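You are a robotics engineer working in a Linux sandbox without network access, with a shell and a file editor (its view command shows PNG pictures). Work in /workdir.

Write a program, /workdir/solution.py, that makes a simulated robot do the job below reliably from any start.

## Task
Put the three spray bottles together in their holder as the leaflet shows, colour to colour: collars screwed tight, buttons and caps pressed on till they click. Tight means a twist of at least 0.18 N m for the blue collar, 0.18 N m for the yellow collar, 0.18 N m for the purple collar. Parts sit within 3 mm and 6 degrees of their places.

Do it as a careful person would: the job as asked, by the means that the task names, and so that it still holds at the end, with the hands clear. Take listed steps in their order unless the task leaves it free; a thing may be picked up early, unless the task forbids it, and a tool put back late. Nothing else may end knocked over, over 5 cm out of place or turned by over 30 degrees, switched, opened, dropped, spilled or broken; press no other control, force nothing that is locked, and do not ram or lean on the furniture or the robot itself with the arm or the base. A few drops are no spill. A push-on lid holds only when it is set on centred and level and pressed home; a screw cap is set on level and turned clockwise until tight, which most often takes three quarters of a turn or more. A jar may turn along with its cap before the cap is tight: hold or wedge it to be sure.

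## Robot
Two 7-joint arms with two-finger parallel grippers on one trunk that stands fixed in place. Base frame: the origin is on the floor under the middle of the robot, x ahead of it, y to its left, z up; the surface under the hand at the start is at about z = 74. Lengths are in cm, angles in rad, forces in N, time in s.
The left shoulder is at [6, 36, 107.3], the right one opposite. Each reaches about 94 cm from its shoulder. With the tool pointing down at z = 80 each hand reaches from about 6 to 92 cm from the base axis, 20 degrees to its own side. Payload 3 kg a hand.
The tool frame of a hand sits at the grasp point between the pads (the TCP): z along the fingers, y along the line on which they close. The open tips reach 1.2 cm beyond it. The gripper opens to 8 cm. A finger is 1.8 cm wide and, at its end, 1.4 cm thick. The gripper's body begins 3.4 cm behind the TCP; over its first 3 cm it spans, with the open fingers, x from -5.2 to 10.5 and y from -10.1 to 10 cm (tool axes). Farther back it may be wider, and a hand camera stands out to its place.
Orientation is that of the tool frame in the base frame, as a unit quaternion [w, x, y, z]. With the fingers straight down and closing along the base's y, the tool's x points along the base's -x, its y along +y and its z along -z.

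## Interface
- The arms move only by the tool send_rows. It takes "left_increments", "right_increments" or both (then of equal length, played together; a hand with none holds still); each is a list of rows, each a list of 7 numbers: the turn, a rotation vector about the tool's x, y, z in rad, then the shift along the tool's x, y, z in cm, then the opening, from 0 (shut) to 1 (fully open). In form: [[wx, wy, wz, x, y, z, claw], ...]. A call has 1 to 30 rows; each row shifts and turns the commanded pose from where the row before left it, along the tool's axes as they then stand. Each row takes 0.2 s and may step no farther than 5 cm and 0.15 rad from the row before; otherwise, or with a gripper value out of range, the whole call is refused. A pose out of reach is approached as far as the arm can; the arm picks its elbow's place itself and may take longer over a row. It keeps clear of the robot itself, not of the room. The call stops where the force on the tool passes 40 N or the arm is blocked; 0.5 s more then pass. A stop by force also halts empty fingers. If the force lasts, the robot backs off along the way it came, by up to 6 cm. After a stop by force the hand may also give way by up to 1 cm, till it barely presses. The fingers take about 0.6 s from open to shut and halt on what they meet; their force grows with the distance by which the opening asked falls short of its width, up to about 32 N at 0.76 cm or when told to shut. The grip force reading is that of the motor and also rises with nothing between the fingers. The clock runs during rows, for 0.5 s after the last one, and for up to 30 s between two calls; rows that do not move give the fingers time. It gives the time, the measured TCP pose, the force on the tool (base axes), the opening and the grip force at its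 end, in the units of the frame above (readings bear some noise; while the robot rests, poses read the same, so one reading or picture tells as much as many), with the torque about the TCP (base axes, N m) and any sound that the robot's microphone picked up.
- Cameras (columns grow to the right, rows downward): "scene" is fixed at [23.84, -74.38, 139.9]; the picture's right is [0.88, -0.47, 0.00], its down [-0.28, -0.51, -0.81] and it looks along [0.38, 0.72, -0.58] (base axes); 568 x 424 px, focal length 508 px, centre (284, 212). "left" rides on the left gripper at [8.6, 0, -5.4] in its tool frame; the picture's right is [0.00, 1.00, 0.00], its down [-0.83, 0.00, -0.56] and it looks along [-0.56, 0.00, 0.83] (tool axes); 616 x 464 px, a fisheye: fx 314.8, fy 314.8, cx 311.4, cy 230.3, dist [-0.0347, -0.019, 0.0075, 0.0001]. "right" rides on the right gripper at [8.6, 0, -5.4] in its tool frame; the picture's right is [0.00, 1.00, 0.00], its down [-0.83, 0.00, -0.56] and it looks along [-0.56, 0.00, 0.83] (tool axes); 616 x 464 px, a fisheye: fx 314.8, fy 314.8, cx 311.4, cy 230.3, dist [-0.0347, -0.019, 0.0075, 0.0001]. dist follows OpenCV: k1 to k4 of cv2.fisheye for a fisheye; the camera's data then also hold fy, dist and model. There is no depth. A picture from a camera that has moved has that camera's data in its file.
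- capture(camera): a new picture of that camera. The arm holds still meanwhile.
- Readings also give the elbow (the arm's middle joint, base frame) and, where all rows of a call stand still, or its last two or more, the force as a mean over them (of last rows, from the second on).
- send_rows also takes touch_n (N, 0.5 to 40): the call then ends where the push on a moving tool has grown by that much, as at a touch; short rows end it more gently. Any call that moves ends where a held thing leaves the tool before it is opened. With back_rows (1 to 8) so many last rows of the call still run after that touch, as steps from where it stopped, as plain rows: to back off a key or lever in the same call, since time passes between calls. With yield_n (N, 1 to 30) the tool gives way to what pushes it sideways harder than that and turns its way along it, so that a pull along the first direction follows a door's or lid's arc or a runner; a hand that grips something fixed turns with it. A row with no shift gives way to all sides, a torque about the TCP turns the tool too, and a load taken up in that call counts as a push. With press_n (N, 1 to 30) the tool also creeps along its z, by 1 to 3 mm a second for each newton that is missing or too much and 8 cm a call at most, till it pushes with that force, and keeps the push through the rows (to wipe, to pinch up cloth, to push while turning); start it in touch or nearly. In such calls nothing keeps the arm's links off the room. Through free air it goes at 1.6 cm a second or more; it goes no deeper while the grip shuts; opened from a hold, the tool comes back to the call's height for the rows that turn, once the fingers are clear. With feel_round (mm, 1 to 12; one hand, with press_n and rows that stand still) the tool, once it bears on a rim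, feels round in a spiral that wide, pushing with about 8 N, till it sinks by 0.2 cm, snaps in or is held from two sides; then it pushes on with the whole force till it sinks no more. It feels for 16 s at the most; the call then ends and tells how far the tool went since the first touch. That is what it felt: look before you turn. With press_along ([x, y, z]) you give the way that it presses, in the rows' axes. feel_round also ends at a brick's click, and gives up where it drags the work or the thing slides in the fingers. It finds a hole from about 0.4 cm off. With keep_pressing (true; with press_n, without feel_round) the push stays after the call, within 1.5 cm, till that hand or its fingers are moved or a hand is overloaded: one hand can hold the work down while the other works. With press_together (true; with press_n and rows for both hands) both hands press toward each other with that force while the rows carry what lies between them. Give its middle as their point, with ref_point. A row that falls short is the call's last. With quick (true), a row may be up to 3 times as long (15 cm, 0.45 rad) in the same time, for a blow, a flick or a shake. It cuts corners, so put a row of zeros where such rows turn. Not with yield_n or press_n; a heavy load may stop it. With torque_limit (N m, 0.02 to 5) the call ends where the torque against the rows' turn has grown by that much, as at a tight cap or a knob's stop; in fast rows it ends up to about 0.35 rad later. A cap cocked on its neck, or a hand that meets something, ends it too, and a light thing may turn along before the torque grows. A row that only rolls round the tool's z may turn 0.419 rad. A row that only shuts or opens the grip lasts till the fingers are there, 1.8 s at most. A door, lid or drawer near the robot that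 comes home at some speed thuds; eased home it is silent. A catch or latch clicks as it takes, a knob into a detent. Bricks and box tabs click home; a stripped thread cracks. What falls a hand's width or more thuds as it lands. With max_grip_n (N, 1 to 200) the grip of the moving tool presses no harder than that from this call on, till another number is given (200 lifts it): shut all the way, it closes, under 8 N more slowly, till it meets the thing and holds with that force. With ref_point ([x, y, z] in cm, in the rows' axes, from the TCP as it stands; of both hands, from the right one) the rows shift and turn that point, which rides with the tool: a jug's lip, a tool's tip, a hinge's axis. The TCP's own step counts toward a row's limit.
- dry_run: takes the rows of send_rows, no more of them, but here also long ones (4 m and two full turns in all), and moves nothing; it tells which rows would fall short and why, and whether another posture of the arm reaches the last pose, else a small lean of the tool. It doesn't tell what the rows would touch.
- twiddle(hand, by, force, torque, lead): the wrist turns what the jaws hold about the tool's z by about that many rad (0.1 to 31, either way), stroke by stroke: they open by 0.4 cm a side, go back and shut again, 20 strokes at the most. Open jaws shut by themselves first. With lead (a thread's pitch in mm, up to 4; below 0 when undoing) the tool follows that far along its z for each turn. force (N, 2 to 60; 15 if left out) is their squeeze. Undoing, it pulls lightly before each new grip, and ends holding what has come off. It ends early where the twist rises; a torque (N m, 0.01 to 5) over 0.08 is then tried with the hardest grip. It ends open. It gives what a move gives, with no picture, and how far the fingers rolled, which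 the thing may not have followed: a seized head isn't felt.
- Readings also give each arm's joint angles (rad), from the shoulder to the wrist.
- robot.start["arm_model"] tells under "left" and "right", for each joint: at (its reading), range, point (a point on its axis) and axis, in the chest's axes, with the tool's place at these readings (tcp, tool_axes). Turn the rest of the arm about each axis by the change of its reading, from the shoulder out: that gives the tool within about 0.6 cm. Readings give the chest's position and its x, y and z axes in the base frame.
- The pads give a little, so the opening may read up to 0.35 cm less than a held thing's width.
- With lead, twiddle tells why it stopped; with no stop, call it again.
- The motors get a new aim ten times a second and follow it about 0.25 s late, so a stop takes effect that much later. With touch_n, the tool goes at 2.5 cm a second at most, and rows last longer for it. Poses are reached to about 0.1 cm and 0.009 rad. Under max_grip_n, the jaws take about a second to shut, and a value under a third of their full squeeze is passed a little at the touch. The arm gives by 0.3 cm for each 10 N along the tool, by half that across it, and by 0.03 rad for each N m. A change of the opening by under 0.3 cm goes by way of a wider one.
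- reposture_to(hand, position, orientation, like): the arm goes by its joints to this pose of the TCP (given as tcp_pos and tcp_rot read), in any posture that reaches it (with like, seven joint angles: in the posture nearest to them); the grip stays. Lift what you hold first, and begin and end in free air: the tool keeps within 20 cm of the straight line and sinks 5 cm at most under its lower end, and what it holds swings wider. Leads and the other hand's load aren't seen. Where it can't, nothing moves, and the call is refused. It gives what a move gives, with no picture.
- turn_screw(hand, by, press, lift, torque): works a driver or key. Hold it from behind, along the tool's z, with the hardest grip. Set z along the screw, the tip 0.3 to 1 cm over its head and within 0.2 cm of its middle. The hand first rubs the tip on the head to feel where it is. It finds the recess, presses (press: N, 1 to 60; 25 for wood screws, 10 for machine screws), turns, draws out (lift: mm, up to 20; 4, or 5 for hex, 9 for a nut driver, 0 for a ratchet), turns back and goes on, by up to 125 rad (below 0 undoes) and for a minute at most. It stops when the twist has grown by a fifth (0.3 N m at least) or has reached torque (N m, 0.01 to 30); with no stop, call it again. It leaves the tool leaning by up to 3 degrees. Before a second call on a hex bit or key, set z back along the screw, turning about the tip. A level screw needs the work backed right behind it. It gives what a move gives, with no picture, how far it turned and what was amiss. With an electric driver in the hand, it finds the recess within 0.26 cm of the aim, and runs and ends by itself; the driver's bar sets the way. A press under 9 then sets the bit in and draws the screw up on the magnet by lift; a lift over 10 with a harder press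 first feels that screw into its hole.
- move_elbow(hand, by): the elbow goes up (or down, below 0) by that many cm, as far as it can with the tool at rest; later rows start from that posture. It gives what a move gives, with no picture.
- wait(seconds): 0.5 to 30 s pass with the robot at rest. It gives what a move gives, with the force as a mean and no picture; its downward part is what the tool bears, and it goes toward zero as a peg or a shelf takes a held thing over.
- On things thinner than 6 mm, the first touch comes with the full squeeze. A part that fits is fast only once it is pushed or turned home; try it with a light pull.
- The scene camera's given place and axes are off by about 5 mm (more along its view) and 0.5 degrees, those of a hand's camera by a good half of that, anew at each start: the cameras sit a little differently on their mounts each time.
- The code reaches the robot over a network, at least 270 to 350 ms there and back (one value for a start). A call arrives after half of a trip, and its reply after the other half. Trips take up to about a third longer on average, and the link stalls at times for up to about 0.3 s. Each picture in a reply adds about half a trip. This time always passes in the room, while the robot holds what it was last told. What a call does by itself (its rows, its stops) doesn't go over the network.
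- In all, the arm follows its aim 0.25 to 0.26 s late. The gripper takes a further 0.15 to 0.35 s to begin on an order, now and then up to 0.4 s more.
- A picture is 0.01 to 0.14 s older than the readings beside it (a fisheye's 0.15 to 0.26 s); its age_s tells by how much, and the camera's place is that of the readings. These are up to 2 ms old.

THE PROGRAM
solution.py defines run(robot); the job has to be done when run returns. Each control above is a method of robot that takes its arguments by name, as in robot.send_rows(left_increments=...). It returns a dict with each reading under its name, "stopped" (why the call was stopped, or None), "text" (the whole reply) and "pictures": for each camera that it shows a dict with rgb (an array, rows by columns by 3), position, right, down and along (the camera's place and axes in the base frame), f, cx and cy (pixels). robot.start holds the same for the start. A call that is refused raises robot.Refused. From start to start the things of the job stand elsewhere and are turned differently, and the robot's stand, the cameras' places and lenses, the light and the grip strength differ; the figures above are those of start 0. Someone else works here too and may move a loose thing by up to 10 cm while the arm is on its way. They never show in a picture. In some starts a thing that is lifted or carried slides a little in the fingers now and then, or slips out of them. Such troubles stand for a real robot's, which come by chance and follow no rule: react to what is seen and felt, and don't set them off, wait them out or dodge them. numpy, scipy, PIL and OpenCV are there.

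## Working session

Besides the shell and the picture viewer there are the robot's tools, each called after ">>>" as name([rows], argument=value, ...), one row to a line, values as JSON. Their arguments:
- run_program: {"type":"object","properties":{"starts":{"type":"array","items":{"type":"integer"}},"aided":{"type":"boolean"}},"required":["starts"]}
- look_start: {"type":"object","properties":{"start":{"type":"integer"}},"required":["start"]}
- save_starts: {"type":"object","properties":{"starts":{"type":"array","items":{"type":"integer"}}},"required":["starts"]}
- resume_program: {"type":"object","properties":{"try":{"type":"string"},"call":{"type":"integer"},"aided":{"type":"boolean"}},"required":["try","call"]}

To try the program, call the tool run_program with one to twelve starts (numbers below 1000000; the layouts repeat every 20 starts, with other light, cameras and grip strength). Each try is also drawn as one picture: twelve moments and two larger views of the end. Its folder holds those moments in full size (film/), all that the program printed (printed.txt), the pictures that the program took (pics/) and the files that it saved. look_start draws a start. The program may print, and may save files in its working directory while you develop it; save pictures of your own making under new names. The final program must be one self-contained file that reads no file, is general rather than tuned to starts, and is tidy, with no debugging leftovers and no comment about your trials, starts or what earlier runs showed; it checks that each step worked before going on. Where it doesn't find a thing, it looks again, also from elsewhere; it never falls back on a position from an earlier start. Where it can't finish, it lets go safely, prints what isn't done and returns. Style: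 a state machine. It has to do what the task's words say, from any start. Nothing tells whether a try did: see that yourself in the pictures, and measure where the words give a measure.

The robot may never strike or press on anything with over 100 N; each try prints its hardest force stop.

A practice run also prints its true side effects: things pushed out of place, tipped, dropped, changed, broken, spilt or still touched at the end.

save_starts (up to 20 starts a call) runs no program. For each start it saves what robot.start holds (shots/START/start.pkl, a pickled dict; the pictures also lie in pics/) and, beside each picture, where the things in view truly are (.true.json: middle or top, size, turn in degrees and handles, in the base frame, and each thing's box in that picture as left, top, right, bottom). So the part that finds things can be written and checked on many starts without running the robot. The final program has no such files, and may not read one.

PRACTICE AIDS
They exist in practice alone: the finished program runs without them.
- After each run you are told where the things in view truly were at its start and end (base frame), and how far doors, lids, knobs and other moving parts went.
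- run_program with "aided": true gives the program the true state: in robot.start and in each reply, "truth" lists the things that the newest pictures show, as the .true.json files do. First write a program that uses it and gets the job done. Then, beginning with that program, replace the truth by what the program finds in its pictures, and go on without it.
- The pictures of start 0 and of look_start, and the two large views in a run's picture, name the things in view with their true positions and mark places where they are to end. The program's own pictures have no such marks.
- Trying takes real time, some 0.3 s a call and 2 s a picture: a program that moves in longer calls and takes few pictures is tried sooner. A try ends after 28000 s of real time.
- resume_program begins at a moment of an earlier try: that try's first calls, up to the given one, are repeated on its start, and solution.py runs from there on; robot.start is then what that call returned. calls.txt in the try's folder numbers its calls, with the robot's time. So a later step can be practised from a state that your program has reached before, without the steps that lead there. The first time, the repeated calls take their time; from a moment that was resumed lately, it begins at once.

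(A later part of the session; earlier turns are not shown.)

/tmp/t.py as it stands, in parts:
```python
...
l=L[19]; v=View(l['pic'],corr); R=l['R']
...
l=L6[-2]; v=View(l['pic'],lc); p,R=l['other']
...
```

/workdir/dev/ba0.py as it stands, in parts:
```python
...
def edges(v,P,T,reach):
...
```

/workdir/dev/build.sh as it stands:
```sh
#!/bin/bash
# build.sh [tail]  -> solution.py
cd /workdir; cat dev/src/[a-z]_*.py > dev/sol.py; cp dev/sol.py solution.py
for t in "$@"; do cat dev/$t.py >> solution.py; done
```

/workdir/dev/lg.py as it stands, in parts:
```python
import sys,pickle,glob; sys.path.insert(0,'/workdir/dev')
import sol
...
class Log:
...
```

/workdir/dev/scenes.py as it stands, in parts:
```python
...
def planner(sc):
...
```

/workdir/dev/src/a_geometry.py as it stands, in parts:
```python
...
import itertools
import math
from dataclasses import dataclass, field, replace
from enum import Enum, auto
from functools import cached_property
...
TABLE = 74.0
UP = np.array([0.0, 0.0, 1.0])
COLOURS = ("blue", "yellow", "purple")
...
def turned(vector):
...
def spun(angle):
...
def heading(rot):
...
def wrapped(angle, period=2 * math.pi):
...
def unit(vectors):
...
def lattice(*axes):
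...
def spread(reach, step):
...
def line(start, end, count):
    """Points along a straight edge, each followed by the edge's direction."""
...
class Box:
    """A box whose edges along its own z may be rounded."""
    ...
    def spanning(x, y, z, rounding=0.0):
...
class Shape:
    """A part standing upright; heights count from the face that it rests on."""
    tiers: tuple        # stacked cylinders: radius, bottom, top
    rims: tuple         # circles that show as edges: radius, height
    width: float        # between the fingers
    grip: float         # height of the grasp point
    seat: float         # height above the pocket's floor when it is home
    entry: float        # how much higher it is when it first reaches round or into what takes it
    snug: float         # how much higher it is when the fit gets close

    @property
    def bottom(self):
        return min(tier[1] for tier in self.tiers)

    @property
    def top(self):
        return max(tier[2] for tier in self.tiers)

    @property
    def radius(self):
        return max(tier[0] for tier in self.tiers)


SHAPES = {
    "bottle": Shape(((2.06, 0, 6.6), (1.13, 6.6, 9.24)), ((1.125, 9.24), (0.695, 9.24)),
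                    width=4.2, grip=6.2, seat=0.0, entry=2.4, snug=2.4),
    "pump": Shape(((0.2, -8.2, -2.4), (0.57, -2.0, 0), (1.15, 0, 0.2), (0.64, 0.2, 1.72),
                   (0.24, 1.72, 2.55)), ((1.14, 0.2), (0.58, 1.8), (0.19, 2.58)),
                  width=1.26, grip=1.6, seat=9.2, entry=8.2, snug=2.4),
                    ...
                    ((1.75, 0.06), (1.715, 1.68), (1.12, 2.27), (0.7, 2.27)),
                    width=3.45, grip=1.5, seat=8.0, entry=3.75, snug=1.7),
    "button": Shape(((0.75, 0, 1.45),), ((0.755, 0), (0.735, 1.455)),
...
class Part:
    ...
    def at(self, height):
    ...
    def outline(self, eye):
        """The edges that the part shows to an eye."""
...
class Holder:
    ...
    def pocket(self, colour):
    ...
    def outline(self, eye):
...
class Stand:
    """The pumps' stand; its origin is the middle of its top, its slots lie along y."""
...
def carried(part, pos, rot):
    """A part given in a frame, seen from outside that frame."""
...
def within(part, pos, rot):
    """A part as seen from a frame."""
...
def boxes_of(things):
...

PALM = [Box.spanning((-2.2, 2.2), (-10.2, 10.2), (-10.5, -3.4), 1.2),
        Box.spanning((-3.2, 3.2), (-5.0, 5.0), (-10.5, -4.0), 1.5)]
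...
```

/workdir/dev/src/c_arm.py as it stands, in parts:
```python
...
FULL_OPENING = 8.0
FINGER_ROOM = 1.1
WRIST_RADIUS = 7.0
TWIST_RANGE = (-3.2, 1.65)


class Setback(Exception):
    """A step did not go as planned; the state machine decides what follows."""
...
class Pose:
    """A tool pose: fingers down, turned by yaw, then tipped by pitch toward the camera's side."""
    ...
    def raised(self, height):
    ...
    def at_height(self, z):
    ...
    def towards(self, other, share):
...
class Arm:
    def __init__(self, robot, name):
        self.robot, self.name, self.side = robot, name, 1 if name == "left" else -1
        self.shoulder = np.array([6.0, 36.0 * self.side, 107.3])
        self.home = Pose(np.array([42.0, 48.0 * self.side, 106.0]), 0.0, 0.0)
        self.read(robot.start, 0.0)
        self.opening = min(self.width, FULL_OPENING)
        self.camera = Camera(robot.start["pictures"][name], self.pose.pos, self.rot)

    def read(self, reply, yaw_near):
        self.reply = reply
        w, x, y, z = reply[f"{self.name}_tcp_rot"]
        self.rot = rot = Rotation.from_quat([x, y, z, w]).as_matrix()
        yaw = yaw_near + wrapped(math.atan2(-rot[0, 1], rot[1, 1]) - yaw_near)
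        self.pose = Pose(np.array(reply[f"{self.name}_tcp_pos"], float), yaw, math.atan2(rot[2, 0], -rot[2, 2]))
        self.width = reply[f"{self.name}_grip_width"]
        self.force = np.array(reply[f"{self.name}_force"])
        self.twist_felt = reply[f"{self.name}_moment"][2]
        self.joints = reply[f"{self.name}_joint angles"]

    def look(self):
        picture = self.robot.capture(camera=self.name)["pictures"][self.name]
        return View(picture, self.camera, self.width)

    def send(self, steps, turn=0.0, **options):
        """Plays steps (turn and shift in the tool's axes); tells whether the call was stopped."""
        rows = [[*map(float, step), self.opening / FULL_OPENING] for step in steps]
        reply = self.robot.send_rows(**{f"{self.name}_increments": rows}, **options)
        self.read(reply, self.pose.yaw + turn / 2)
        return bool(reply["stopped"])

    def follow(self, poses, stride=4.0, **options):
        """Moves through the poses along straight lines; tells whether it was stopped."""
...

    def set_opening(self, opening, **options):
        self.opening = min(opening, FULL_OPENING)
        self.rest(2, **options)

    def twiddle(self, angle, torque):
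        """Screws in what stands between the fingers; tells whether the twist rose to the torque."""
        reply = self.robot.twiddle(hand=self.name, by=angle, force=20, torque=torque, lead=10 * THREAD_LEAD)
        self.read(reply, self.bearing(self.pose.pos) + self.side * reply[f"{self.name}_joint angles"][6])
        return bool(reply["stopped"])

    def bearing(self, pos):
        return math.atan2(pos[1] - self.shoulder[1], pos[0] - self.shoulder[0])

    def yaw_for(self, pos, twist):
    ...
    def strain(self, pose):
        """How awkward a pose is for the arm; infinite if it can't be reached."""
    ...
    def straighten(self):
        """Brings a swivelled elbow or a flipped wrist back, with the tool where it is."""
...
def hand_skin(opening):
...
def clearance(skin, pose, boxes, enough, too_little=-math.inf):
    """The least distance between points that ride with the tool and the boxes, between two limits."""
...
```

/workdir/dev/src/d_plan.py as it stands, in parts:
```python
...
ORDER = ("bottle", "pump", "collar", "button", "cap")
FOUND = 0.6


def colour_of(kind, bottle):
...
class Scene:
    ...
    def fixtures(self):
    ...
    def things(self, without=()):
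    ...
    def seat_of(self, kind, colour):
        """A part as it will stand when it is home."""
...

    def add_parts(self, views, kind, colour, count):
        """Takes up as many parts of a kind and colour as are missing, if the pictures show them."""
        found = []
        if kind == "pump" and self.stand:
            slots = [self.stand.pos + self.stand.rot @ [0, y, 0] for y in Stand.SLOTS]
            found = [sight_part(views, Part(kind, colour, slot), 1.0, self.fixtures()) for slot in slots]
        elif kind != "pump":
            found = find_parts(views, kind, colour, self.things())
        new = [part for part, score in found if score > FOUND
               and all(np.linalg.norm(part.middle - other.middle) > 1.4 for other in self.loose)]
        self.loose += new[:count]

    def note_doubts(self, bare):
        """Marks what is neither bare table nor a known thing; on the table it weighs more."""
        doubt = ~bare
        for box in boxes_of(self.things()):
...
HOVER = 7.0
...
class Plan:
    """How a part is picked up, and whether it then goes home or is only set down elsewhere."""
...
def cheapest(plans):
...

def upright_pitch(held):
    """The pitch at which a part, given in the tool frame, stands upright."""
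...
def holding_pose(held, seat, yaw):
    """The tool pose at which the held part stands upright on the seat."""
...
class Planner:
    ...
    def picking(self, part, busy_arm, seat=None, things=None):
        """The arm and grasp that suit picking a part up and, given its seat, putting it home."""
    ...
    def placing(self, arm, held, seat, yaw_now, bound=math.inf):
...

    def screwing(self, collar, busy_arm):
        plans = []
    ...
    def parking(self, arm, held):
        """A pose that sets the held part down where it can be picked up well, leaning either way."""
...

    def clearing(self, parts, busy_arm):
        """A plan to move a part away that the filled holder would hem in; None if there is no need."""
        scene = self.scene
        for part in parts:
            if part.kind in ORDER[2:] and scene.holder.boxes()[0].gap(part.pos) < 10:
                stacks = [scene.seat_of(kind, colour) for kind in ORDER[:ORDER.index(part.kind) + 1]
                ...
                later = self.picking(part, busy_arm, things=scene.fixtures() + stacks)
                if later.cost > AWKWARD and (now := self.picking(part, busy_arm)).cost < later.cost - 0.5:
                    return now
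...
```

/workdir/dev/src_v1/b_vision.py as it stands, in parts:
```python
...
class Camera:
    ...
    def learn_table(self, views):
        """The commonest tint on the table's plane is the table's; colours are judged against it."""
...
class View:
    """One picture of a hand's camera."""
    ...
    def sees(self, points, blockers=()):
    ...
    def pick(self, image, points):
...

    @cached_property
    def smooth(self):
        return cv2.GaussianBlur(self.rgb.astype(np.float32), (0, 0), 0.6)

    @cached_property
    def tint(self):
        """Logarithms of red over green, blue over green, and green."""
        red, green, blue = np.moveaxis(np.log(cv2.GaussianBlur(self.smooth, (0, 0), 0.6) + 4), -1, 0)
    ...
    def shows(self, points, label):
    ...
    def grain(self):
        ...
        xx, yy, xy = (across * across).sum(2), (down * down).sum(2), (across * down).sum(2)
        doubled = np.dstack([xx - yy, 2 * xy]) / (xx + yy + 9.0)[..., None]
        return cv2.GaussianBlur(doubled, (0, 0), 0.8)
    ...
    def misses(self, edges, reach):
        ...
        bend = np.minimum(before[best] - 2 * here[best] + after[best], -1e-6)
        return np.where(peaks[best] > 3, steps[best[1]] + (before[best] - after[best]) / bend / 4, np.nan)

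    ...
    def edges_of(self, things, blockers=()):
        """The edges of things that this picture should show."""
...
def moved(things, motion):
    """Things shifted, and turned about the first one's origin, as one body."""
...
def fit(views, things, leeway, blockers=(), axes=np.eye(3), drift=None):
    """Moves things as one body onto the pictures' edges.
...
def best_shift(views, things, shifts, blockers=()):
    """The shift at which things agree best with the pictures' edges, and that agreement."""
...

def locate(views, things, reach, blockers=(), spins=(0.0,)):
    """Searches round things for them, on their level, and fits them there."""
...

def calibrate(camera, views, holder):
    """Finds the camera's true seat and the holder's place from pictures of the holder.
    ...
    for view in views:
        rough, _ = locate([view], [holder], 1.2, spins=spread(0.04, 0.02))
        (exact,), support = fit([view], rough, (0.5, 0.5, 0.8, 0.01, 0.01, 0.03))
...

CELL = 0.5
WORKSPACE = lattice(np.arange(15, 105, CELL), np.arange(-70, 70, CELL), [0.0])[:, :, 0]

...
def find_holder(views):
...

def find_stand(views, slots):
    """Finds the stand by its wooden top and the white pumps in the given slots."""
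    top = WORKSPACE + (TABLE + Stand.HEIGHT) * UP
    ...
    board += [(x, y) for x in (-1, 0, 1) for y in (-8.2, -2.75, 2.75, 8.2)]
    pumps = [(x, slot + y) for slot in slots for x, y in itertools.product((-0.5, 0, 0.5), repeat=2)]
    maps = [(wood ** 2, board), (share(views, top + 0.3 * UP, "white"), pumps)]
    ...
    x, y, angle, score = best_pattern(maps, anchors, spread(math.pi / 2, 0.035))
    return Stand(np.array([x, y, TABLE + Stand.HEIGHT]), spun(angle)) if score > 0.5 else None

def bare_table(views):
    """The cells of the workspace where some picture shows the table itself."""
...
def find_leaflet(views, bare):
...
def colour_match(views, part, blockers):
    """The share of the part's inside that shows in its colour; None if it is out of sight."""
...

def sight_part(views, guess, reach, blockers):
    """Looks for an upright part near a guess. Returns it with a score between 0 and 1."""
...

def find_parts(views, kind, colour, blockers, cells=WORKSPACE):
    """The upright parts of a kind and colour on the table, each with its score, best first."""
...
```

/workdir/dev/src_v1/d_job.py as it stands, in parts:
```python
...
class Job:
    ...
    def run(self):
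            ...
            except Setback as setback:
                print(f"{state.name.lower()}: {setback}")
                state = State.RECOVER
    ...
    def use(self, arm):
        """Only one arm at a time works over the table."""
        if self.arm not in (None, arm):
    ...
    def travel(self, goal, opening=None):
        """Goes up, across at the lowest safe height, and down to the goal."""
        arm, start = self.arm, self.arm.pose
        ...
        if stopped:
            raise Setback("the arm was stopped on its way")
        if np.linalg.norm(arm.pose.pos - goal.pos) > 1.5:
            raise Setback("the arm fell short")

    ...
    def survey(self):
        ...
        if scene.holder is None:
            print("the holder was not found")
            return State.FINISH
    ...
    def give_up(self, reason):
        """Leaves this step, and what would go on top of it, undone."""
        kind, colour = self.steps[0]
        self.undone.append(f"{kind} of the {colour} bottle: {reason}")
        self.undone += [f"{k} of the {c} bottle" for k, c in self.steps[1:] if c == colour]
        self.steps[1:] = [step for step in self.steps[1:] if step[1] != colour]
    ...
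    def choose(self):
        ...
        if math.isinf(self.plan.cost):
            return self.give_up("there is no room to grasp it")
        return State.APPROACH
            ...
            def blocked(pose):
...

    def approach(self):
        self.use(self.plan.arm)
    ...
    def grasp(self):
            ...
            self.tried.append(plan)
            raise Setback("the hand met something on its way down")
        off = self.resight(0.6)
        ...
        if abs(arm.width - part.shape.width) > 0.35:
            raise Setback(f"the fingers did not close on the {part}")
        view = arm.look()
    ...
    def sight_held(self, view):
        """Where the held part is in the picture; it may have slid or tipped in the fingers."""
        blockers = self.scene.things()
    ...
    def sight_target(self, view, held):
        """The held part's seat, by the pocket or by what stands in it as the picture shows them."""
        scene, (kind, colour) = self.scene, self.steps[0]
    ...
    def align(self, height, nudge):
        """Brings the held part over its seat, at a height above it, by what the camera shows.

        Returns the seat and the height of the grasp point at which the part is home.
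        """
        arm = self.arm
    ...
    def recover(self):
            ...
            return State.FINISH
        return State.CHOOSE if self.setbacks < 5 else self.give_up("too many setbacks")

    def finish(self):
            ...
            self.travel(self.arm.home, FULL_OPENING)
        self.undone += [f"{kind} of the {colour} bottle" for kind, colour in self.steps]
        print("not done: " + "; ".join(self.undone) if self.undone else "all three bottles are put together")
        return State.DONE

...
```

```bash
cd /workdir; cat > dev/src/e_job.py <<'EOF'


# ---------------------------------------------------------------- the state machine

class State(Enum):
    SURVEY = auto()
    CALIBRATE = auto()
    MAP = auto()
    CHOOSE = auto()
    SEARCH = auto()
    APPROACH = auto()
    GRASP = auto()
    PARK = auto()
    CARRY = auto()
    SEAT = auto()
    RELEASE = auto()
    SCREW = auto()
    RECOVER = auto()
    FINISH = auto()
    DONE = auto()


SURVEY_POSES = ((44, 42, 0.35), (46, 14, 0.35), (58, 14, 0.0), (58, 38, 0.1))
ALIGNED = 0.08
PATIENCE = 14           # setbacks allowed in one step
TIGHT = 0.18
SURELY_TIGHT = TIGHT + 0.1


class Job:
    def __init__(self, robot):
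        self.robot = robot
        self.arms = [Arm(robot, "right"), Arm(robot, "left")]
        self.arm = None         # the arm that is away from its home pose
        self.scene = Scene()
        self.planner = Planner(self.scene, self.arms)
        self.views = []
        self.steps = [(kind, colour) for kind in ORDER for colour in COLOURS]
        self.undone = []
        self.setbacks = 0
        self.plan = None        # how the part at hand is picked up
        self.held = None        # the part between the fingers, in the tool frame
        self.lost = None        # a part to look for, at its last known place
        self.parking = None     # the pose in which the held part is to be set down

    def run(self):
        state = State.SURVEY
        while state is not State.DONE:
            try:
                state = getattr(self, state.name.lower())()
            except (Setback, self.robot.Refused) as setback:
                print(f"{state.name.lower()}: {setback}")
                self.setbacks += 1
                state = State.RECOVER if self.setbacks < 2 * PATIENCE else State.DONE

    # ---- moving about

    def use(self, arm):
        """Only one arm at a time works over the table."""
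        if self.arm not in (None, arm):
            self.travel(self.arm.home, FULL_OPENING)
        self.arm = arm

    def travel(self, goal, opening=None):
        """Goes up, across at the lowest safe height, and down to the goal."""
        arm, start = self.arm, self.arm.pose
        skin = hand_skin(max(arm.width, opening or 0))[::5]
        if self.held:
            skin = np.vstack([skin] + [box.skin(1.0) for box in self.held.boxes()])
        boxes = boxes_of(self.scene.things()) + [TABLE_TOP]
        radius = min(np.linalg.norm((pose.pos - arm.shoulder)[:2]) for pose in (start, goal))
        for z in [*np.arange(max(start.pos[2], goal.pos[2]), 110, 2.0), 110]:
            across = [start.towards(goal, k).at_height(z) for k in np.linspace(0, 1, 13)]
            for pose in across:
                outward = (pose.pos - arm.shoulder) * [1, 1, 0]
                pose.pos += unit(outward) * max(0.0, min(radius, 40) - np.linalg.norm(outward))
            if all(clearance(skin, pose, boxes, 2.5, 2.5) >= 2.5 for pose in across):
                break
        stopped = z > start.pos[2] + 0.2 and arm.follow(across[:1])
        if not stopped:
            if z > 92 and not self.held:
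                arm.straighten()
            arm.opening = arm.opening if opening is None else opening
            far = max(np.linalg.norm(goal.pos - start.pos) / 4, abs(goal.yaw - start.yaw) / 0.13) > 8
            stopped = arm.follow((across[3::3] if far else across[-1:]) + [goal])
        self.check_grip()
        if stopped:
            raise Setback("the arm was stopped on its way")
        if np.linalg.norm(arm.pose.pos - goal.pos) > 1.5:
            raise Setback("the arm fell short")

    def check_grip(self):
        held, arm = self.held, self.arm
        if held and arm.width < 0.25:
            self.held, self.lost = None, carried(held, arm.pose.pos, arm.rot)
            raise Setback(f"the {held} has left the fingers")

    def look_from(self, arm, pose):
        """A picture from a pose, or from as near to it as the arm gets."""
        try:
            self.use(arm)
            self.travel(pose, FULL_OPENING)
        except Setback as setback:
            print(f"look: {setback}")
        return self.arm.look()

    def look_pose(self, arm, point, twist, distance):
        """A pose that shows a point with the wrist at a given twist; None if there is none."""
        boxes, skin = boxes_of(self.scene.things()) + [TABLE_TOP], hand_skin(FULL_OPENING)[::5]
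        for extra, pitch in itertools.product((0, 4, 9), (0.3, 0.1, 0.5, -0.15)):
            rot = Pose(point, arm.yaw_for(point, twist), pitch).rot
            eye = point - (distance + extra) * rot @ arm.camera.seat_rot[:, 2]
            pose = Pose(eye - rot @ arm.camera.seat_pos, arm.yaw_for(point, twist), pitch)
            if arm.strain(pose) < 1.5 and clearance(skin, pose, boxes, 3.0) >= 3.0:
                return pose
        return None

    def look_round(self, point, twists, distance=28.0):
        """Pictures of a point from several sides, taken one by one as they are asked for."""
        for twist in twists:
            for arm in sorted(self.arms, key=lambda arm: arm.remoteness(point) + 12 * (arm is not self.arm)):
                pose = self.look_pose(arm, point, twist, distance)
                if pose:
                    yield self.look_from(arm, pose)
                    break

    def busy_arm_first(self):
        return sorted(self.arms, key=lambda arm: arm is not self.arm)

    # ---- getting to know the table

    def survey(self):
        self.arm, scene = self.arms[1], self.scene
        for yaw in (0.0, -0.6):
            for arm in self.arms:
                poses = [Pose(np.array([x, y * arm.side, 104.0]), yaw * arm.side, pitch)
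                         for x, y, pitch in SURVEY_POSES]
                self.views += [self.look_from(arm, pose) for pose in poses]
                arm.camera.learn_table([view for view in self.views if view.camera is arm.camera])
            scene.holder, scene.stand = find_holder(self.views), find_stand(self.views, len(COLOURS))
            scene.leaflet = find_leaflet(self.views, bare_table(self.views))
            if len(scene.fixtures()) == 3:
                break
        if scene.holder is None:
            print("the holder was not found")
            return State.FINISH
        return State.CALIBRATE

    def calibrate(self):
        scene = self.scene
        for arm in self.busy_arm_first():
            for twists in ((1.2, -0.2, -1.5, -2.7), (-2.0, -0.8, 0.6)):
                poses = [self.look_pose(arm, scene.holder.pos, twist, 25.0) for twist in twists]
                self.views += [self.look_from(arm, pose) for pose in poses if pose]
                own = [view for view in self.views if view.camera is arm.camera]
                holder, support = calibrate(arm.camera, own, scene.holder)
                if support > 0.8:
                    scene.holder = holder
                    break
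        return State.MAP

    def map(self):
        self.add_missing(self.views)
        for point in self.hiding_places():
            if not self.missing():
                break
            self.views += self.look_round(point, (-2.8, -1.4))
            self.add_missing(self.views)
        self.scene.note_doubts(bare_table(self.views))
        return State.CHOOSE

    def missing(self):
        """How many parts of each kind and colour are still needed and have no known place."""
        needed = Counter((kind, colour_of(kind, colour)) for kind, colour in self.steps)
        return needed - Counter(part.name for part in self.scene.loose)

    def add_missing(self, views):
        for name, count in self.missing().items():
            self.scene.add_parts(views, *name, count)

    def hiding_places(self):
        """Points on the table to look at again: behind the tall things, then all over."""
        scene = self.scene
        places = [thing.pos + thing.rot @ [6, 0, 0] for thing in (scene.stand, scene.holder) if thing]
        places += [np.array([x, y, 0.0]) for x, y in ((35, -40), (35, 0), (35, 40), (70, 40), (70, 5), (70, -35))]
        return [np.r_[place[:2], TABLE] for place in places]

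    def search(self):
        """Looks for the lost part, first round its last known place, then everywhere."""
        scene, lost, seat, views = self.scene, self.lost, self.seat_now(), []
        self.lost = None
        for point in [np.r_[lost.pos[:2], TABLE]] + self.hiding_places():
            for view in self.look_round(point, (-0.2, -2.6, -1.4)):
                views.append(view)
                if lost.kind == "pump":
                    scene.follow_stand(views)
                if lost.name == seat.name:
                    scene.add_seated(views, seat)
                scene.add_parts(views, *lost.name, self.missing()[lost.name])
                if not self.missing()[lost.name]:
                    return State.CHOOSE
            if lost.name != seat.name or scene.loose_like(seat):
                return State.CHOOSE
        return self.give_up("it was not found")

    # ---- choosing what to do

    def seat_now(self):
        return self.scene.seat_of(*self.steps[0])

    def advance(self):
        self.steps.pop(0)
        self.setbacks = 0
        return State.CHOOSE

    def give_up(self, reason):
        """Leaves this step, and what would go on top of it, undone."""
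        kind, colour = self.steps[0]
        self.undone.append(f"{kind} of the {colour} bottle: {reason}")
        self.undone += [f"{k} of the {c} bottle" for k, c in self.steps[1:] if c == colour]
        self.steps[1:] = [step for step in self.steps[1:] if step[1] != colour]
        return self.advance()

    def choose(self):
        if not self.steps:
            return State.FINISH
        if self.setbacks > PATIENCE:
            return self.give_up("too many setbacks")
        scene, seat = self.scene, self.seat_now()
        if any(part.kind == seat.kind == "collar" for part in scene.stacks[self.steps[0][1]]):
            return State.SCREW
        if not scene.loose_like(seat):
            self.lost = seat
            return State.SEARCH
        clearing = seat.kind == "bottle" and self.setbacks < 4 and self.planner.clearing(self.arm)
        self.plan = clearing or self.planner.fetching(seat, self.arm)
        return State.APPROACH if self.plan.arm else self.give_up("there is no room to grasp it")

    # ---- picking up and setting down

    def approach(self):
        """Goes above the part, and corrects its place and the grasp by a close picture."""
        plan, old, scene = self.plan, self.plan.part, self.scene
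        self.use(plan.arm)
        self.travel(plan.grasp.raised(HOVER), old.shape.width + FINGER_ROOM)
        part = resight(plan.arm.look(), old, scene.things(without=[old]))
        if part is None:
            scene.loose.remove(old)
            self.lost = old
            raise Setback(f"the {old} is not where it was seen")
        turn = part.rot @ old.rot.T
        grasp = Pose(part.pos + turn @ (plan.grasp.pos - old.pos), plan.grasp.yaw + heading(turn), plan.grasp.pitch)
        change = np.linalg.norm(grasp.pos - plan.grasp.pos) + 3 * abs(heading(turn))
        old.pos, old.rot, plan.grasp = part.pos, part.rot, grasp
        if change > 0.6:
            self.setbacks += 1
            return State.CHOOSE
        return State.GRASP

    def grasp(self):
        arm, plan, part = self.arm, self.plan, self.plan.part
        arm.follow([plan.grasp.raised(HOVER - 1), plan.grasp.raised(0.3)], stride=1.0, touch_n=4)
        if arm.pose.pos[2] > plan.grasp.pos[2] + 0.6:
            self.planner.blocked.append(plan)
            raise Setback("the hand met something on its way down")
        arm.follow([plan.grasp], touch_n=4)
        arm.set_opening(0.0)
        if abs(arm.width - part.shape.width) > 0.35:
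            raise Setback(f"the fingers did not close on the {part}")
        self.scene.loose.remove(part)
        self.held = gripped(part, arm)
        if plan.homeward:
            return State.CARRY
        self.parking = self.planner.parking(arm, self.held) or plan.grasp
        self.setbacks += 1
        return State.PARK

    def park(self):
        """Sets the held part down away from its seat."""
        arm, goal, held = self.arm, self.parking, self.held
        self.travel(goal.raised(4.0 - held.shape.bottom))
        arm.follow([goal.raised(-0.3)], stride=0.5, touch_n=3)
        self.check_grip()
        self.lost = carried(held, arm.pose.pos, arm.rot)
        self.let_go(HOVER)
        return State.SEARCH

    def let_go(self, rise):
        self.arm.set_opening(max(self.arm.width + FINGER_ROOM, self.arm.opening))
        self.held = None
        self.arm.shift(rise * UP, stride=2.0)

    # ---- putting home

    def carry(self):
        seat = self.seat_now()
        goal, _ = self.planner.placing(self.arm, self.held, seat, self.arm.pose.yaw)
        if goal is None:
            raise Setback(f"there is no room to put the {self.held} home")
        self.travel(goal.raised(seat.shape.entry + 2.0))
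        return State.SEAT

    def sight_held(self, view):
        """Where the held part is in the picture; it may have slid or tipped in the fingers."""
        expected = carried(self.held, view.tool_pos, view.tool_rot)
        part, slid = locate_held(view, expected, self.scene.things())
        if slid:
            self.held = within(part, view.tool_pos, view.tool_rot)
        return part

    def sight_seat(self, view, held):
        """The held part's seat, by the pocket or by what stands in it as the picture shows them."""
        scene, (kind, colour) = self.scene, self.steps[0]
        if kind != "bottle":
            scene.refit_stack(view, colour, [held])
            return self.seat_now()
        blockers = scene.things(without=[scene.holder]) + [held]
        found, _ = locate([view], [[scene.holder]], 0.35, blockers)
        (holder,), support = fit([view], found, (0.2, 0.2, 0, 0, 0, 0.01), blockers)
        holder = holder if support > 0.45 else scene.holder
        return Part(kind, colour, holder.pocket(colour), holder.rot)

    def align(self, height, nudge):
        """Brings the held part over its seat, at a height above it, by what the camera shows.

        Returns the seat and the height of the grasp point at which the part is home.
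        """
        arm = self.arm
        for _ in range(4):
            view = arm.look()
            held = self.sight_held(view)
            seat = self.sight_seat(view, held)
            error = seat.pos + nudge + height * UP - held.pos
            turn = wrapped(heading(seat.rot) - heading(held.rot), math.pi / 2) if held.kind == "bottle" else 0.0
            home = holding_pose(self.held, seat, arm.pose.yaw + turn)
            if held.tilt < 0.03:
                home = replace(home, pos=arm.pose.pos + seat.pos - held.pos)
            goal = replace(home, pos=home.pos + nudge + height * UP)
            miss = np.linalg.norm(error[:2]) + 2 * abs(turn) + 0.2 * abs(error[2]) + 2 * held.tilt
            if miss > ALIGNED:
                way = [goal.at_height(arm.pose.pos[2]), goal] if error[2] < -1 else [goal]
                arm.follow(way, stride=1.0, touch_n=4)
                self.check_grip()
            if miss < 3 * ALIGNED:
                break
        return seat, home.pos[2]

    def seat(self):
        """Lowers the part onto its seat; where it catches, tries again a little to the side."""
        arm, (kind, colour) = self.arm, self.steps[0]
        shape, snaps = SHAPES[kind], kind in ("button", "cap")
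        arm.clicked = False
        for attempt in range(14):
            if abs(arm.width - shape.width) > 0.35:
                raise Setback(f"the {self.held} has slid too far in the fingers")
            nudge = 0.04 * math.sqrt(max(0, attempt - 1)) * spun(2.4 * attempt)[:, 0]
            seat, home = self.align(shape.snug + 0.25, nudge)
            down = home + shape.thread
            arm.shift((down - 0.6 - arm.pose.pos[2]) * UP, stride=0.25, touch_n=8 if snaps else 3)
            self.check_grip()
            caught = arm.pose.pos[2] > down + 0.25 and not arm.clicked
            if caught and (kind == "bottle" or attempt % 4 == 3 and kind != "collar"):
                arm.feel_way_down(12 if snaps else 7)
                self.check_grip()
            if arm.clicked or arm.pose.pos[2] < down + 0.25:
                if snaps:
                    arm.press_till_click()
                self.scene.stacks[colour].append(replace(seat, pos=seat.pos + shape.thread * UP))
                return State.RELEASE
            arm.shift((home + shape.snug + 0.25 - arm.pose.pos[2]) * UP)
        raise Setback(f"the {self.held} does not go home")

    def release(self):
        kind, colour = self.steps[0]
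        clicked = self.arm.clicked and kind in ("button", "cap")
        self.let_go(4.0)
        if not (self.sits(colour, SHAPES[kind].thread) or clicked):
            self.lost = self.scene.stacks[colour].pop()
            raise Setback(f"the {self.lost} does not sit right")
        return State.SCREW if kind == "collar" else self.advance()

    def sits(self, colour, rise):
        """Tells whether the top part of a stack is seen upright, so much above its seat."""
        scene = self.scene
        others = self.look_round(scene.stacks[colour][-1].pos, (-0.2, -1.6), 18.0)
        return any(scene.top_sits(view, colour, rise) for view in itertools.chain([self.arm.look()], others))

    def screw(self):
        scene, colour = self.scene, self.steps[0][1]
        stack, shape = scene.stacks[colour], SHAPES["collar"]
        plan = self.planner.screwing(stack[-1], self.arm)
        if plan.grasp is None:
            return self.give_up("there is no room to turn it")
        self.use(plan.arm)
        arm = self.arm
        self.travel(plan.grasp.raised(3.5), shape.width + FINGER_ROOM)
        scene.refit_stack(arm.look(), colour)
        arm.follow([replace(plan.grasp, pos=stack[-1].at(shape.grip))], stride=1.0, touch_n=4)
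        stopped = any(arm.twiddle(16.0, 0.9 * SURELY_TIGHT) for _ in range(2))
        if stopped and arm.tighten(SURELY_TIGHT):
            self.let_go(4.0)
            stack[-1] = replace(stack[-1], pos=np.r_[stack[-1].pos[:2], self.seat_now().pos[2]])
            if self.sits(colour, 0.0):
                return self.advance()
            self.use(arm)
            self.travel(plan.grasp.raised(3.5), shape.width + FINGER_ROOM)
            arm.follow([replace(plan.grasp, pos=stack[-1].at(shape.grip + 0.2))], stride=1.0, touch_n=4)
        arm.twiddle(-18.0, 2 * SURELY_TIGHT)
        self.lost = stack.pop()
        raise Setback(f"the {self.lost} does not screw down")

    # ---- when things go wrong, and the end

    def recover(self):
        """Puts back what is held, and gets the hand clear."""
        if self.held and self.setbacks < PATIENCE + 3:
            self.parking = self.plan.grasp
            return State.PARK
        if self.held:
            self.arm.shift((TABLE - self.arm.pose.pos[2]) * UP, touch_n=3)
        self.let_go(HOVER)
        return State.SEARCH if self.lost and self.steps else State.CHOOSE

    def finish(self):
        self.undone += [f"{kind} of the {colour} bottle" for kind, colour in self.steps]
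        self.steps = []
        self.travel(self.arm.home, FULL_OPENING)
        return State.DONE


def run(robot):
    job = Job(robot)
    job.run()
    undone = job.undone + [f"{kind} of the {colour} bottle" for kind, colour in job.steps]
    print("not done: " + "; ".join(undone) if undone else "all three bottles are put together")
EOF
python3 - <<'EOF'
def edit(f,*pairs):
    p='/workdir/dev/src/'+f; s=open(p).read()
    for a,b in pairs:
        assert s.count(a)==1,(f,a,s.count(a))
        s=s.replace(a,b)
    open(p,'w').write(s)
open('/workdir/dev/ed.py','w').write('''def edit(f,*pairs):
    p='/workdir/dev/'+(f if '/' in f or f=='trace.py' else 'src/'+f); s=open(p).read()
    for pair in pairs:
        if len(pair)==3:
            a,z,b=pair; assert s.count(a)==1,(f,a,s.count(a)); i=s.index(a); j=s.index(z,i+1) if z else len(s); s=s[:i]+b+s[j:]
        else:
            a,b=pair; assert s.count(a)==1,(f,a,s.count(a)); s=s.replace(a,b)
    open(p,'w').write(s)
''')
import sys; sys.path.insert(0,'/workdir/dev')
from ed import edit
edit('e_job.py',('''        self.undone += [f"{kind} of the {colour} bottle" for kind, colour in self.steps]
        self.steps = []
''',''))
edit('a_geometry.py',
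('import math\n','import math\nfrom collections import Counter\n'),
('''    snug: float         # how much higher it is when the fit gets close
''','''    snug: float         # how much higher it is when the fit gets close
    thread: float = 0.0  # how much higher it rests before it is screwed down
'''),
('entry=3.75, snug=1.7)','entry=3.75, snug=1.7, thread=0.6)'),
('''    @property
    def shape(self):
        return SHAPES''','''    @property
    def name(self):
        return self.kind, self.colour

    @property
    def shape(self):
        return SHAPES'''),
('PALM = [','TABLE_TOP = Box.spanning((0, 150), (-150, 150), (TABLE - 20, TABLE))\nPALM = ['))
edit('c_arm.py',
('TWIST_RANGE = (-3.2, 1.65)\n','TWIST_RANGE = (-3.2, 1.65)\nTHREAD_PITCH_MM = 3.0\n'),
('''        self.read(robot.start, 0.0)
''','''        self.clicked = False    # whether a click has been heard since this was last reset
        self.read(robot.start, 0.0)
'''),
('''        self.joints = reply[f"{self.name}_joint angles"]

    def look(self):
        picture = self.robot.capture(camera=self.name)["pictures"][self.name]
        return View(picture, self.camera, self.width)
''','''        self.joints = reply[f"{self.name}_joint angles"]
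        self.listen(reply)

    def listen(self, reply):
        sounds = [line for line in reply.get("text", "").splitlines() if line.startswith("heard")]
        self.clicked |= any("snap" in line or "click" in line for line in sounds)

    def look(self):
        reply = self.robot.capture(camera=self.name)
        self.listen(reply)
        return View(reply["pictures"][self.name], self.camera, self.width)
'''),
('    def twiddle(','    def bearing(','''    def feel_way_down(self, force):
        self.shift(0.3 * UP)
        self.rest(2, press_n=force, feel_round=3, press_along=(self.rot.T @ -UP).tolist())

    def press_till_click(self):
        for force in (12, 18, 25):
            if not self.clicked:
                self.rest(6, press_n=force, press_along=(self.rot.T @ -UP).tolist())

    def twiddle(self, angle, torque):
        """Turns what stands between the fingers; tells whether the twist rose to the torque."""
        reply = self.robot.twiddle(hand=self.name, by=angle, force=20, torque=torque,
                                   lead=math.copysign(THREAD_PITCH_MM, angle))
        self.read(reply, self.bearing(self.pose.pos) + self.side * reply[f"{self.name}_joint angles"][6])
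        self.opening = self.width
        return bool(reply["stopped"])

    def tighten(self, torque):
        """Grips and turns in small steps; tells whether the wrist has felt the torque."""
        self.set_opening(0.0)
        for _ in range(15):
            self.send([[0, 0, 0.02, 0, 0, 0], [0] * 6, [0] * 6])
            if self.twist_felt > torque:
                return True
        return False

    def remoteness(self, pos):
        """How far a point is from the distance at which the arm works best."""
        return abs(np.linalg.norm((pos - self.shoulder)[:2]) - 52)

'''),
('''    def set_opening(self, opening, **options):
        self.opening = min(opening, FULL_OPENING)
        self.rest(2, **options)
''','''    def set_opening(self, opening):
        self.opening = min(opening, FULL_OPENING)
        self.rest(2)
'''))
edit('d_plan.py',
('FOUND = 0.6\n',''),
('    def add_parts(','    def note_doubts','''    def loose_like(self, model):
        return [part for part in self.loose if part.name == model.name]

    def add_parts(self, views, kind, colour, count):
        """Takes up as many parts of a kind and colour as are missing, if the pictures show them."""
        found = []
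        if kind == "pump" and self.stand:
            slots = [self.stand.pos + self.stand.rot @ [0, y, 0] for y in Stand.SLOTS]
            found = [sight_part(views, Part(kind, colour, slot), 1.0, self.fixtures()) for slot in slots]
        elif kind != "pump" and count:
            found = find_parts(views, kind, colour, self.things())
        new = [part for part, score in found if score > FOUND
               and all(np.linalg.norm(part.middle - other.middle) > 1.4 for other in self.loose)]
        self.loose += new[:count]

    def add_seated(self, views, seat):
        """Takes up a part that has come to stand on its seat or above it."""
        part, score = sight_seated(views, seat, self.things())
        if score > FOUND + 0.1:
            self.loose.append(part)

    def follow_stand(self, views):
        """If the stand has been moved, notes its new place and forgets the pumps at the old one."""
        old, new = self.stand, find_stand(views, 1)
        if new and (old is None or np.linalg.norm(new.pos - old.pos) > 1.5
                    or abs(wrapped(heading(new.rot) - heading(old.rot), math.pi)) > 0.15):
            self.stand = new
            self.loose = [part for part in self.loose if part.kind != "pump" or part.lying]

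    def refit_stack(self, view, colour, others=()):
        """Updates the places of the parts in a pocket, if the picture bears them out."""
        stack = self.stacks[colour]
        blockers = self.things(without=stack) + list(others)
        found, _ = locate([view], [stack], 0.35, blockers)
        found, support = fit([view], found, (0.1, 0.1, 0, 0, 0, 0.04), blockers)
        if support > 0.45:
            for i, part in enumerate(found):
                rest = blockers + found[:i] + found[i + 1:]
                (single,), own = fit([view], [part], (0.05, 0.05, 0, 0, 0, 0), rest)
                stack[i] = single if own > 0.6 and len(view.edges_of([single], rest)) > 28 else part

    def top_sits(self, view, colour, rise):
        """Tells whether the picture shows the top part of a stack upright, so much above its seat."""
        self.refit_stack(view, colour)
        top = self.stacks[colour][-1:]
        (seen,), support = fit([view], top, (0.05, 0.05, 0.3, 0.03, 0.03, 0), self.things(without=top))
        error = seen.pos[2] - self.seat_of(seen.kind, colour).pos[2] - rise
        return support > 0.55 and abs(error) < 0.22 and seen.tilt < 0.08

'''),
('def upright_pitch','''def gripped(part, arm):
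    """A part in the tool frame, as the fingers have centred and squared it."""
    held = within(part, arm.pose.pos, arm.rot)
    axis, closing = unit(held.rot[:, 2] * [1, 0, 1]), np.array([0.0, 1.0, 0.0])
    return replace(held, pos=held.pos * [1, 0, 1], rot=np.column_stack([np.cross(closing, axis), closing, axis]))


def upright_pitch'''),
('    def screwing(','''    def fetching(self, seat, busy_arm):
        """The plan for a seat; failing that, one that stands its part up or moves a neighbour away."""
        parts = self.scene.loose_like(seat)
        plan = cheapest([Plan(None)] + [self.picking(part, busy_arm, seat) for part in parts
                                        if part.tilt < 0.3 or part.kind == "pump"])
        neighbours = [other for other in self.scene.loose if other not in parts and other.kind != "pump"
                      and any(np.linalg.norm(other.pos - part.pos) < 12 for part in parts)]
        for others in (parts, neighbours):
            if others and plan.arm is None:
                plan = cheapest(self.picking(part, busy_arm) for part in others)
        return plan

    def screwing('''),
('def clearing(self, parts, busy_arm)','def clearing(self, busy_arm)'),
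('''        for part in parts:
            if part.kind in ORDER[2:]''','''        for part in scene.loose:
            if part.kind in ORDER[2:]'''),
('< later.cost - 0.5','< later.cost'))
edit('b_vision.py',
('def locate(views','def calibrate(','''def locate(views, guesses, reach, blockers=(), spin=0.0):
    """Searches round each guess (a list of things) on its level, and fits the best one there."""
    step = 2.0 * min(np.linalg.norm(view.eye - guesses[0][0].pos) / view.focal for view in views)
    shifts = lattice(spread(reach, step), spread(reach, step), [0.0]).reshape(-1, 3)
    trials = [(*best_shift(views, guess, shifts, blockers), guess) for guess in guesses]
    shift, _, guess = max(trials, key=lambda trial: trial[1])
    return fit(views, moved(guess, np.r_[shift, 0, 0, 0]), (0.3, 0.3, 0, 0, 0, spin), blockers)


def locate_held(view, part, blockers):
    """Fits a part between the fingers; also tells whether it has slid or swung there."""
    axes = view.tool_rot
    (still,), support = fit([view], [part], (0.04, 0.03, 0.02, 0.004, 0.004, 0.01), blockers, axes)
    shift, _ = best_shift([view], [part], np.outer(np.arange(-0.4, 2.0, 0.03), -UP), blockers)
    (slid,), better = fit([view], [replace(part, pos=part.pos + shift)], (0.02, 0.02, 0.1, 0.004, 0.004, 0.01), blockers)
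    if abs(slid.pos[2] - part.pos[2]) > 0.15 and better > max(support + 0.03, 0.6):
        return slid, True
    if support > 0.6:
        return still, False
    shifts = lattice(spread(0.9, 0.06), [0.0], 0.6 + spread(1.2, 0.06)).reshape(-1, 3) @ axes.T
    trials = []
    for angle in spread(0.6, 0.06):
        rot = turned(angle * axes[:, 1])
        swung = replace(part, pos=view.tool_pos + rot @ (part.pos - view.tool_pos), rot=rot @ part.rot)
        shift, agreement = best_shift([view], [swung], shifts, blockers)
        trials.append((agreement, replace(swung, pos=swung.pos + shift)))
    fits = [fit([view], [guess], (0.2, 0.03, 0.2, 0.004, 0.06, 0.01), blockers, axes)
            for _, guess in sorted(trials, key=lambda trial: -trial[0])[:4]]
    (swung,), better = max(fits, key=lambda found: found[1])
    return (swung, True) if better > max(support + 0.2, 0.6) else (still, False)


'''),
('''locate([view], [holder], 1.2, spins=spread(0.04, 0.02))''','''locate([view], [moved([holder], np.r_[0, 0, 0, turn * UP]) for turn in spread(0.04, 0.02)],
                          1.2, spin=0.1)'''),
('CELL = 0.5\n','FOUND = 0.6\nCELL = 0.5\n'),
('''def find_stand(views, slots):
    """Finds the stand by its wooden top and the white pumps in the given slots."""''','''def find_stand(views, count):
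    """Finds the stand by its wooden top and the white pumps in it, of which there are at least count."""'''),
('for slot in slots for x','for slot in Stand.SLOTS for x'),
('''spun(angle)) if score > 0.5 else None''','''spun(angle)) if score > 0.3 * math.sqrt(count) else None'''),
('def sight_part(','def find_parts','''def nearest_views(views, part, blockers):
    views = [view for view in views if view.sees(part.at(0.7 * part.shape.top)[None], blockers)[0]]
    return sorted(views, key=lambda view: np.linalg.norm(view.eye - part.pos))[:5]


def spins_of(part, angles):
    """The part turned about the vertical through its middle."""
    middle = part.middle
    return [[carried(within(part, middle, np.eye(3)), middle, spun(angle))] for angle in angles]


def sight_part(views, guess, reach, blockers):
    """Looks for a part near a guess. Returns it with a score between 0 and 1."""
    views = nearest_views(views, guess, blockers)
    if not views:
        return guess, 0.0
    angles = spread(math.pi / 4, math.pi / 20)[1:] if guess.kind == "bottle" else (0.0,)
    (part,), support = locate(views, spins_of(guess, angles), reach, blockers, 0.1 * (len(angles) > 1))
    return part, support * min(1.0, (colour_match(views, part, blockers) or 0.0) / 0.6)


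def resight(view, part, blockers):
    """A known part as a close picture shows it; None if it has gone, and unchanged if it is hidden."""
    if len(view.edges_of([part], blockers)) < 0.4 * len(part.outline(view.eye)):
        return part
    angles = spread(0.2, 0.1) if part.kind == "bottle" or part.lying else (0.0,)
    (seen,), support = locate([view], spins_of(part, angles), 1.0, blockers, 0.1 * (len(angles) > 1))
    return seen if support > 0.55 else None


def sight_seated(views, seat, blockers):
    """Looks for a part on its seat or right above it. Returns it with a score between 0 and 1."""
    views = nearest_views(views, seat, blockers)
    if not views:
        return seat, 0.0
    guesses = [[replace(seat, pos=seat.pos + rise * UP)] for rise in np.arange(0, seat.shape.snug + 0.3, 0.1)]
    found, _ = locate(views, guesses, 0.15, blockers)
    (part,), support = fit(views, found, (0.1, 0.1, 0.1, 0.02, 0.02, 0), blockers)
    return part, support * min(1.0, (colour_match(views, part, blockers) or 0.0) / 0.6)


'''))
EOF
dev/build.sh; python3 -c "import sys; sys.path.insert(0,'dev'); import sol"
cat > /tmp/t5.py <<'EOF'
import sys; sys.path.insert(0,'/workdir/dev')
from lg import *
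from collections import defaultdict
R=defaultdict(list); bad=[]
for run in sys.argv[1:]:
  L=Log(run)
  for i in range(len(L)):
    if L.L[i]['tag'] not in('approach','grasp','seat'): continue
    v=L[i]; sc=v.scene; part=v.job.get('part') or v.job.get('plan_part')
    if v.tag=='seat':
        h=carried(v.job['held'],v.tool_pos,v.tool_rot)
        (f,),s=fit([v],[h],(0.04, 0.03, 0.02, 0.004, 0.004, 0.01),sc.things(),v.tool_rot); R['held '+h.kind].append([s,0,0]); continue
    if v.l['w']<part.shape.width+.5: continue
    p=min(sc.loose,key=lambda p:np.linalg.norm(p.pos-part.pos)); bl=sc.things(without=[p])
    there=any(p.kind in t['name'] and np.linalg.norm(np.array(t['centre'][:2])-p.pos[:2])<.7 for t in v.truth)
    (q,),s=locate([v],spins_of(p,spread(.2,.1) if p.kind=='bottle' else (0,)),1.0,bl,.1*(p.kind=='bottle'))
    # same test 5 cm aside: nothing there
    g=replace(p,pos=p.pos+v.tool_rot[:,1]*[1,1,0]*(4+p.shape.radius)); (_,),s0=locate([v],[[g]],1.0,sc.things())
    R[v.tag+' '+p.kind+('' if there else ' GONE')].append([s,colour_match([v],q,bl) or 0,s0])
for k in sorted(R): a=np.array(R[k]); print(f'{k:22s}',len(a),'mean',a.mean(0),'min',a.min(0),'max',a.max(0))
EOF
python3 /tmp/t5.py 017_start0 017_start1 017_start2 017_start4 017_start7 017_start8 017_start5 017_start6
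```

```text
approach bottle        24 mean [0.94 1.   0.1 ] min [0.87 0.94 0.02] max [0.99 1.   0.24]
approach button        24 mean [0.89 0.9  0.1 ] min [0.76 0.75 0.  ] max [0.97 1.   0.27]
approach button GONE   3 mean [0.45 0.07 0.34] min [0.41 0.   0.29] max [0.51 0.12 0.39]
approach cap           13 mean [0.78 1.   0.16] min [0.72 1.   0.  ] max [0.88 1.   0.28]
approach collar        22 mean [0.86 1.   0.08] min [0.72 1.   0.  ] max [0.95 1.   0.25]
approach pump          46 mean [0.81 0.91 0.22] min [0.73 0.79 0.  ] max [0.89 1.   0.4 ]
grasp bottle           24 mean [0.88 1.   0.08] min [0.8  0.97 0.  ] max [1.   1.   0.27]
grasp button           22 mean [0.84 0.47 0.24] min [0.72 0.   0.  ] max [0.95 1.   0.79]
grasp button GONE      1 mean [0.32 0.   0.25] min [0.32 0.   0.25] max [0.32 0.   0.25]
grasp cap              13 mean [0.57 0.98 0.24] min [0.4  0.82 0.02] max [0.8  1.   0.44]
grasp collar           22 mean [0.67 1.   0.17] min [0.32 1.   0.07] max [0.89 1.   0.3 ]
grasp pump             46 mean [0.72 0.35 0.19] min [0.56 0.   0.  ] max [0.85 0.96 0.76]
held bottle            54 mean [0.85 0.   0.  ] min [0.35 0.   0.  ] max [1. 0. 0.]
held button            21 mean [0.83 0.   0.  ] min [0.67 0.   0.  ] max [0.94 0.   0.  ]
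held cap               17 mean [0.8 0.  0. ] min [0.57 0.   0.  ] max [0.9 0.  0. ]
held collar            69 mean [0.83 0.   0.  ] min [0.69 0.   0.  ] max [0.94 0.   0.  ]
held pump              35 mean [0.75 0.   0.  ] min [0.61 0.   0.  ] max [0.88 0.   0.  ]
```

```bash
cd /workdir; python3 - <<'EOF'
import sys; sys.path.insert(0,'/workdir/dev')
from ed import edit
edit('b_vision.py',
('''    @cached_property
    def grain(self):''','''    @cached_property
    def faintest(self):
        """The least contrast that counts as an edge; it is lower in the shade."""
        return np.minimum(3.0, 1.0 + 0.022 * cv2.GaussianBlur(self.smooth.mean(2), (0, 0), 2.0))

    @cached_property
    def grain(self):'''),
('(xx + yy + 9.0)','(xx + yy + self.faintest ** 2)'),
('''        return np.where(peaks[best] > 3, steps''','''        clear = peaks[best] > self.pick(self.faintest, edges[:, :3])
        return np.where(clear, steps'''),
('''    return seen if support > 0.55 else None''','''    return seen if support + 0.25 * (colour_match([view], seen, blockers) or 0.0) > 0.68 else None'''))
EOF
dev/build.sh;  python3 /tmp/t5.py 017_start0 017_start1 017_start2 017_start4 017_start7 017_start8 017_start5 017_start6
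```

```text
approach bottle        24 mean [0.94 1.   0.12] min [0.87 0.94 0.02] max [1.  1.  0.4]
approach button        24 mean [0.9  0.9  0.12] min [0.78 0.75 0.  ] max [1.   1.   0.35]
approach button GONE   3 mean [0.45 0.03 0.34] min [0.43 0.   0.26] max [0.46 0.08 0.42]
approach cap           13 mean [0.78 1.   0.2 ] min [0.71 1.   0.  ] max [0.88 1.   0.34]
approach collar        22 mean [0.87 1.   0.09] min [0.77 1.   0.  ] max [0.95 1.   0.24]
approach pump          46 mean [0.83 0.91 0.23] min [0.74 0.79 0.  ] max [0.92 1.   0.44]
grasp bottle           24 mean [0.89 1.   0.11] min [0.8  0.97 0.  ] max [1.   1.   0.34]
grasp button           22 mean [0.88 0.47 0.32] min [0.83 0.   0.  ] max [0.95 1.   0.85]
grasp button GONE      1 mean [0.42 0.   0.31] min [0.42 0.   0.31] max [0.42 0.   0.31]
grasp cap              13 mean [0.59 0.98 0.29] min [0.41 0.82 0.02] max [0.81 1.   0.42]
grasp collar           22 mean [0.71 1.   0.24] min [0.32 1.   0.12] max [0.91 1.   0.33]
grasp pump             46 mean [0.75 0.35 0.22] min [0.61 0.   0.  ] max [0.85 0.96 0.76]
held bottle            54 mean [0.86 0.   0.  ] min [0.33 0.   0.  ] max [1. 0. 0.]
held button            21 mean [0.83 0.   0.  ] min [0.67 0.   0.  ] max [0.94 0.   0.  ]
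held cap               17 mean [0.84 0.   0.  ] min [0.63 0.   0.  ] max [0.94 0.   0.  ]
held collar            69 mean [0.87 0.   0.  ] min [0.78 0.   0.  ] max [0.98 0.   0.  ]
held pump              35 mean [0.77 0.   0.  ] min [0.59 0.   0.  ] max [0.91 0.   0.  ]
```

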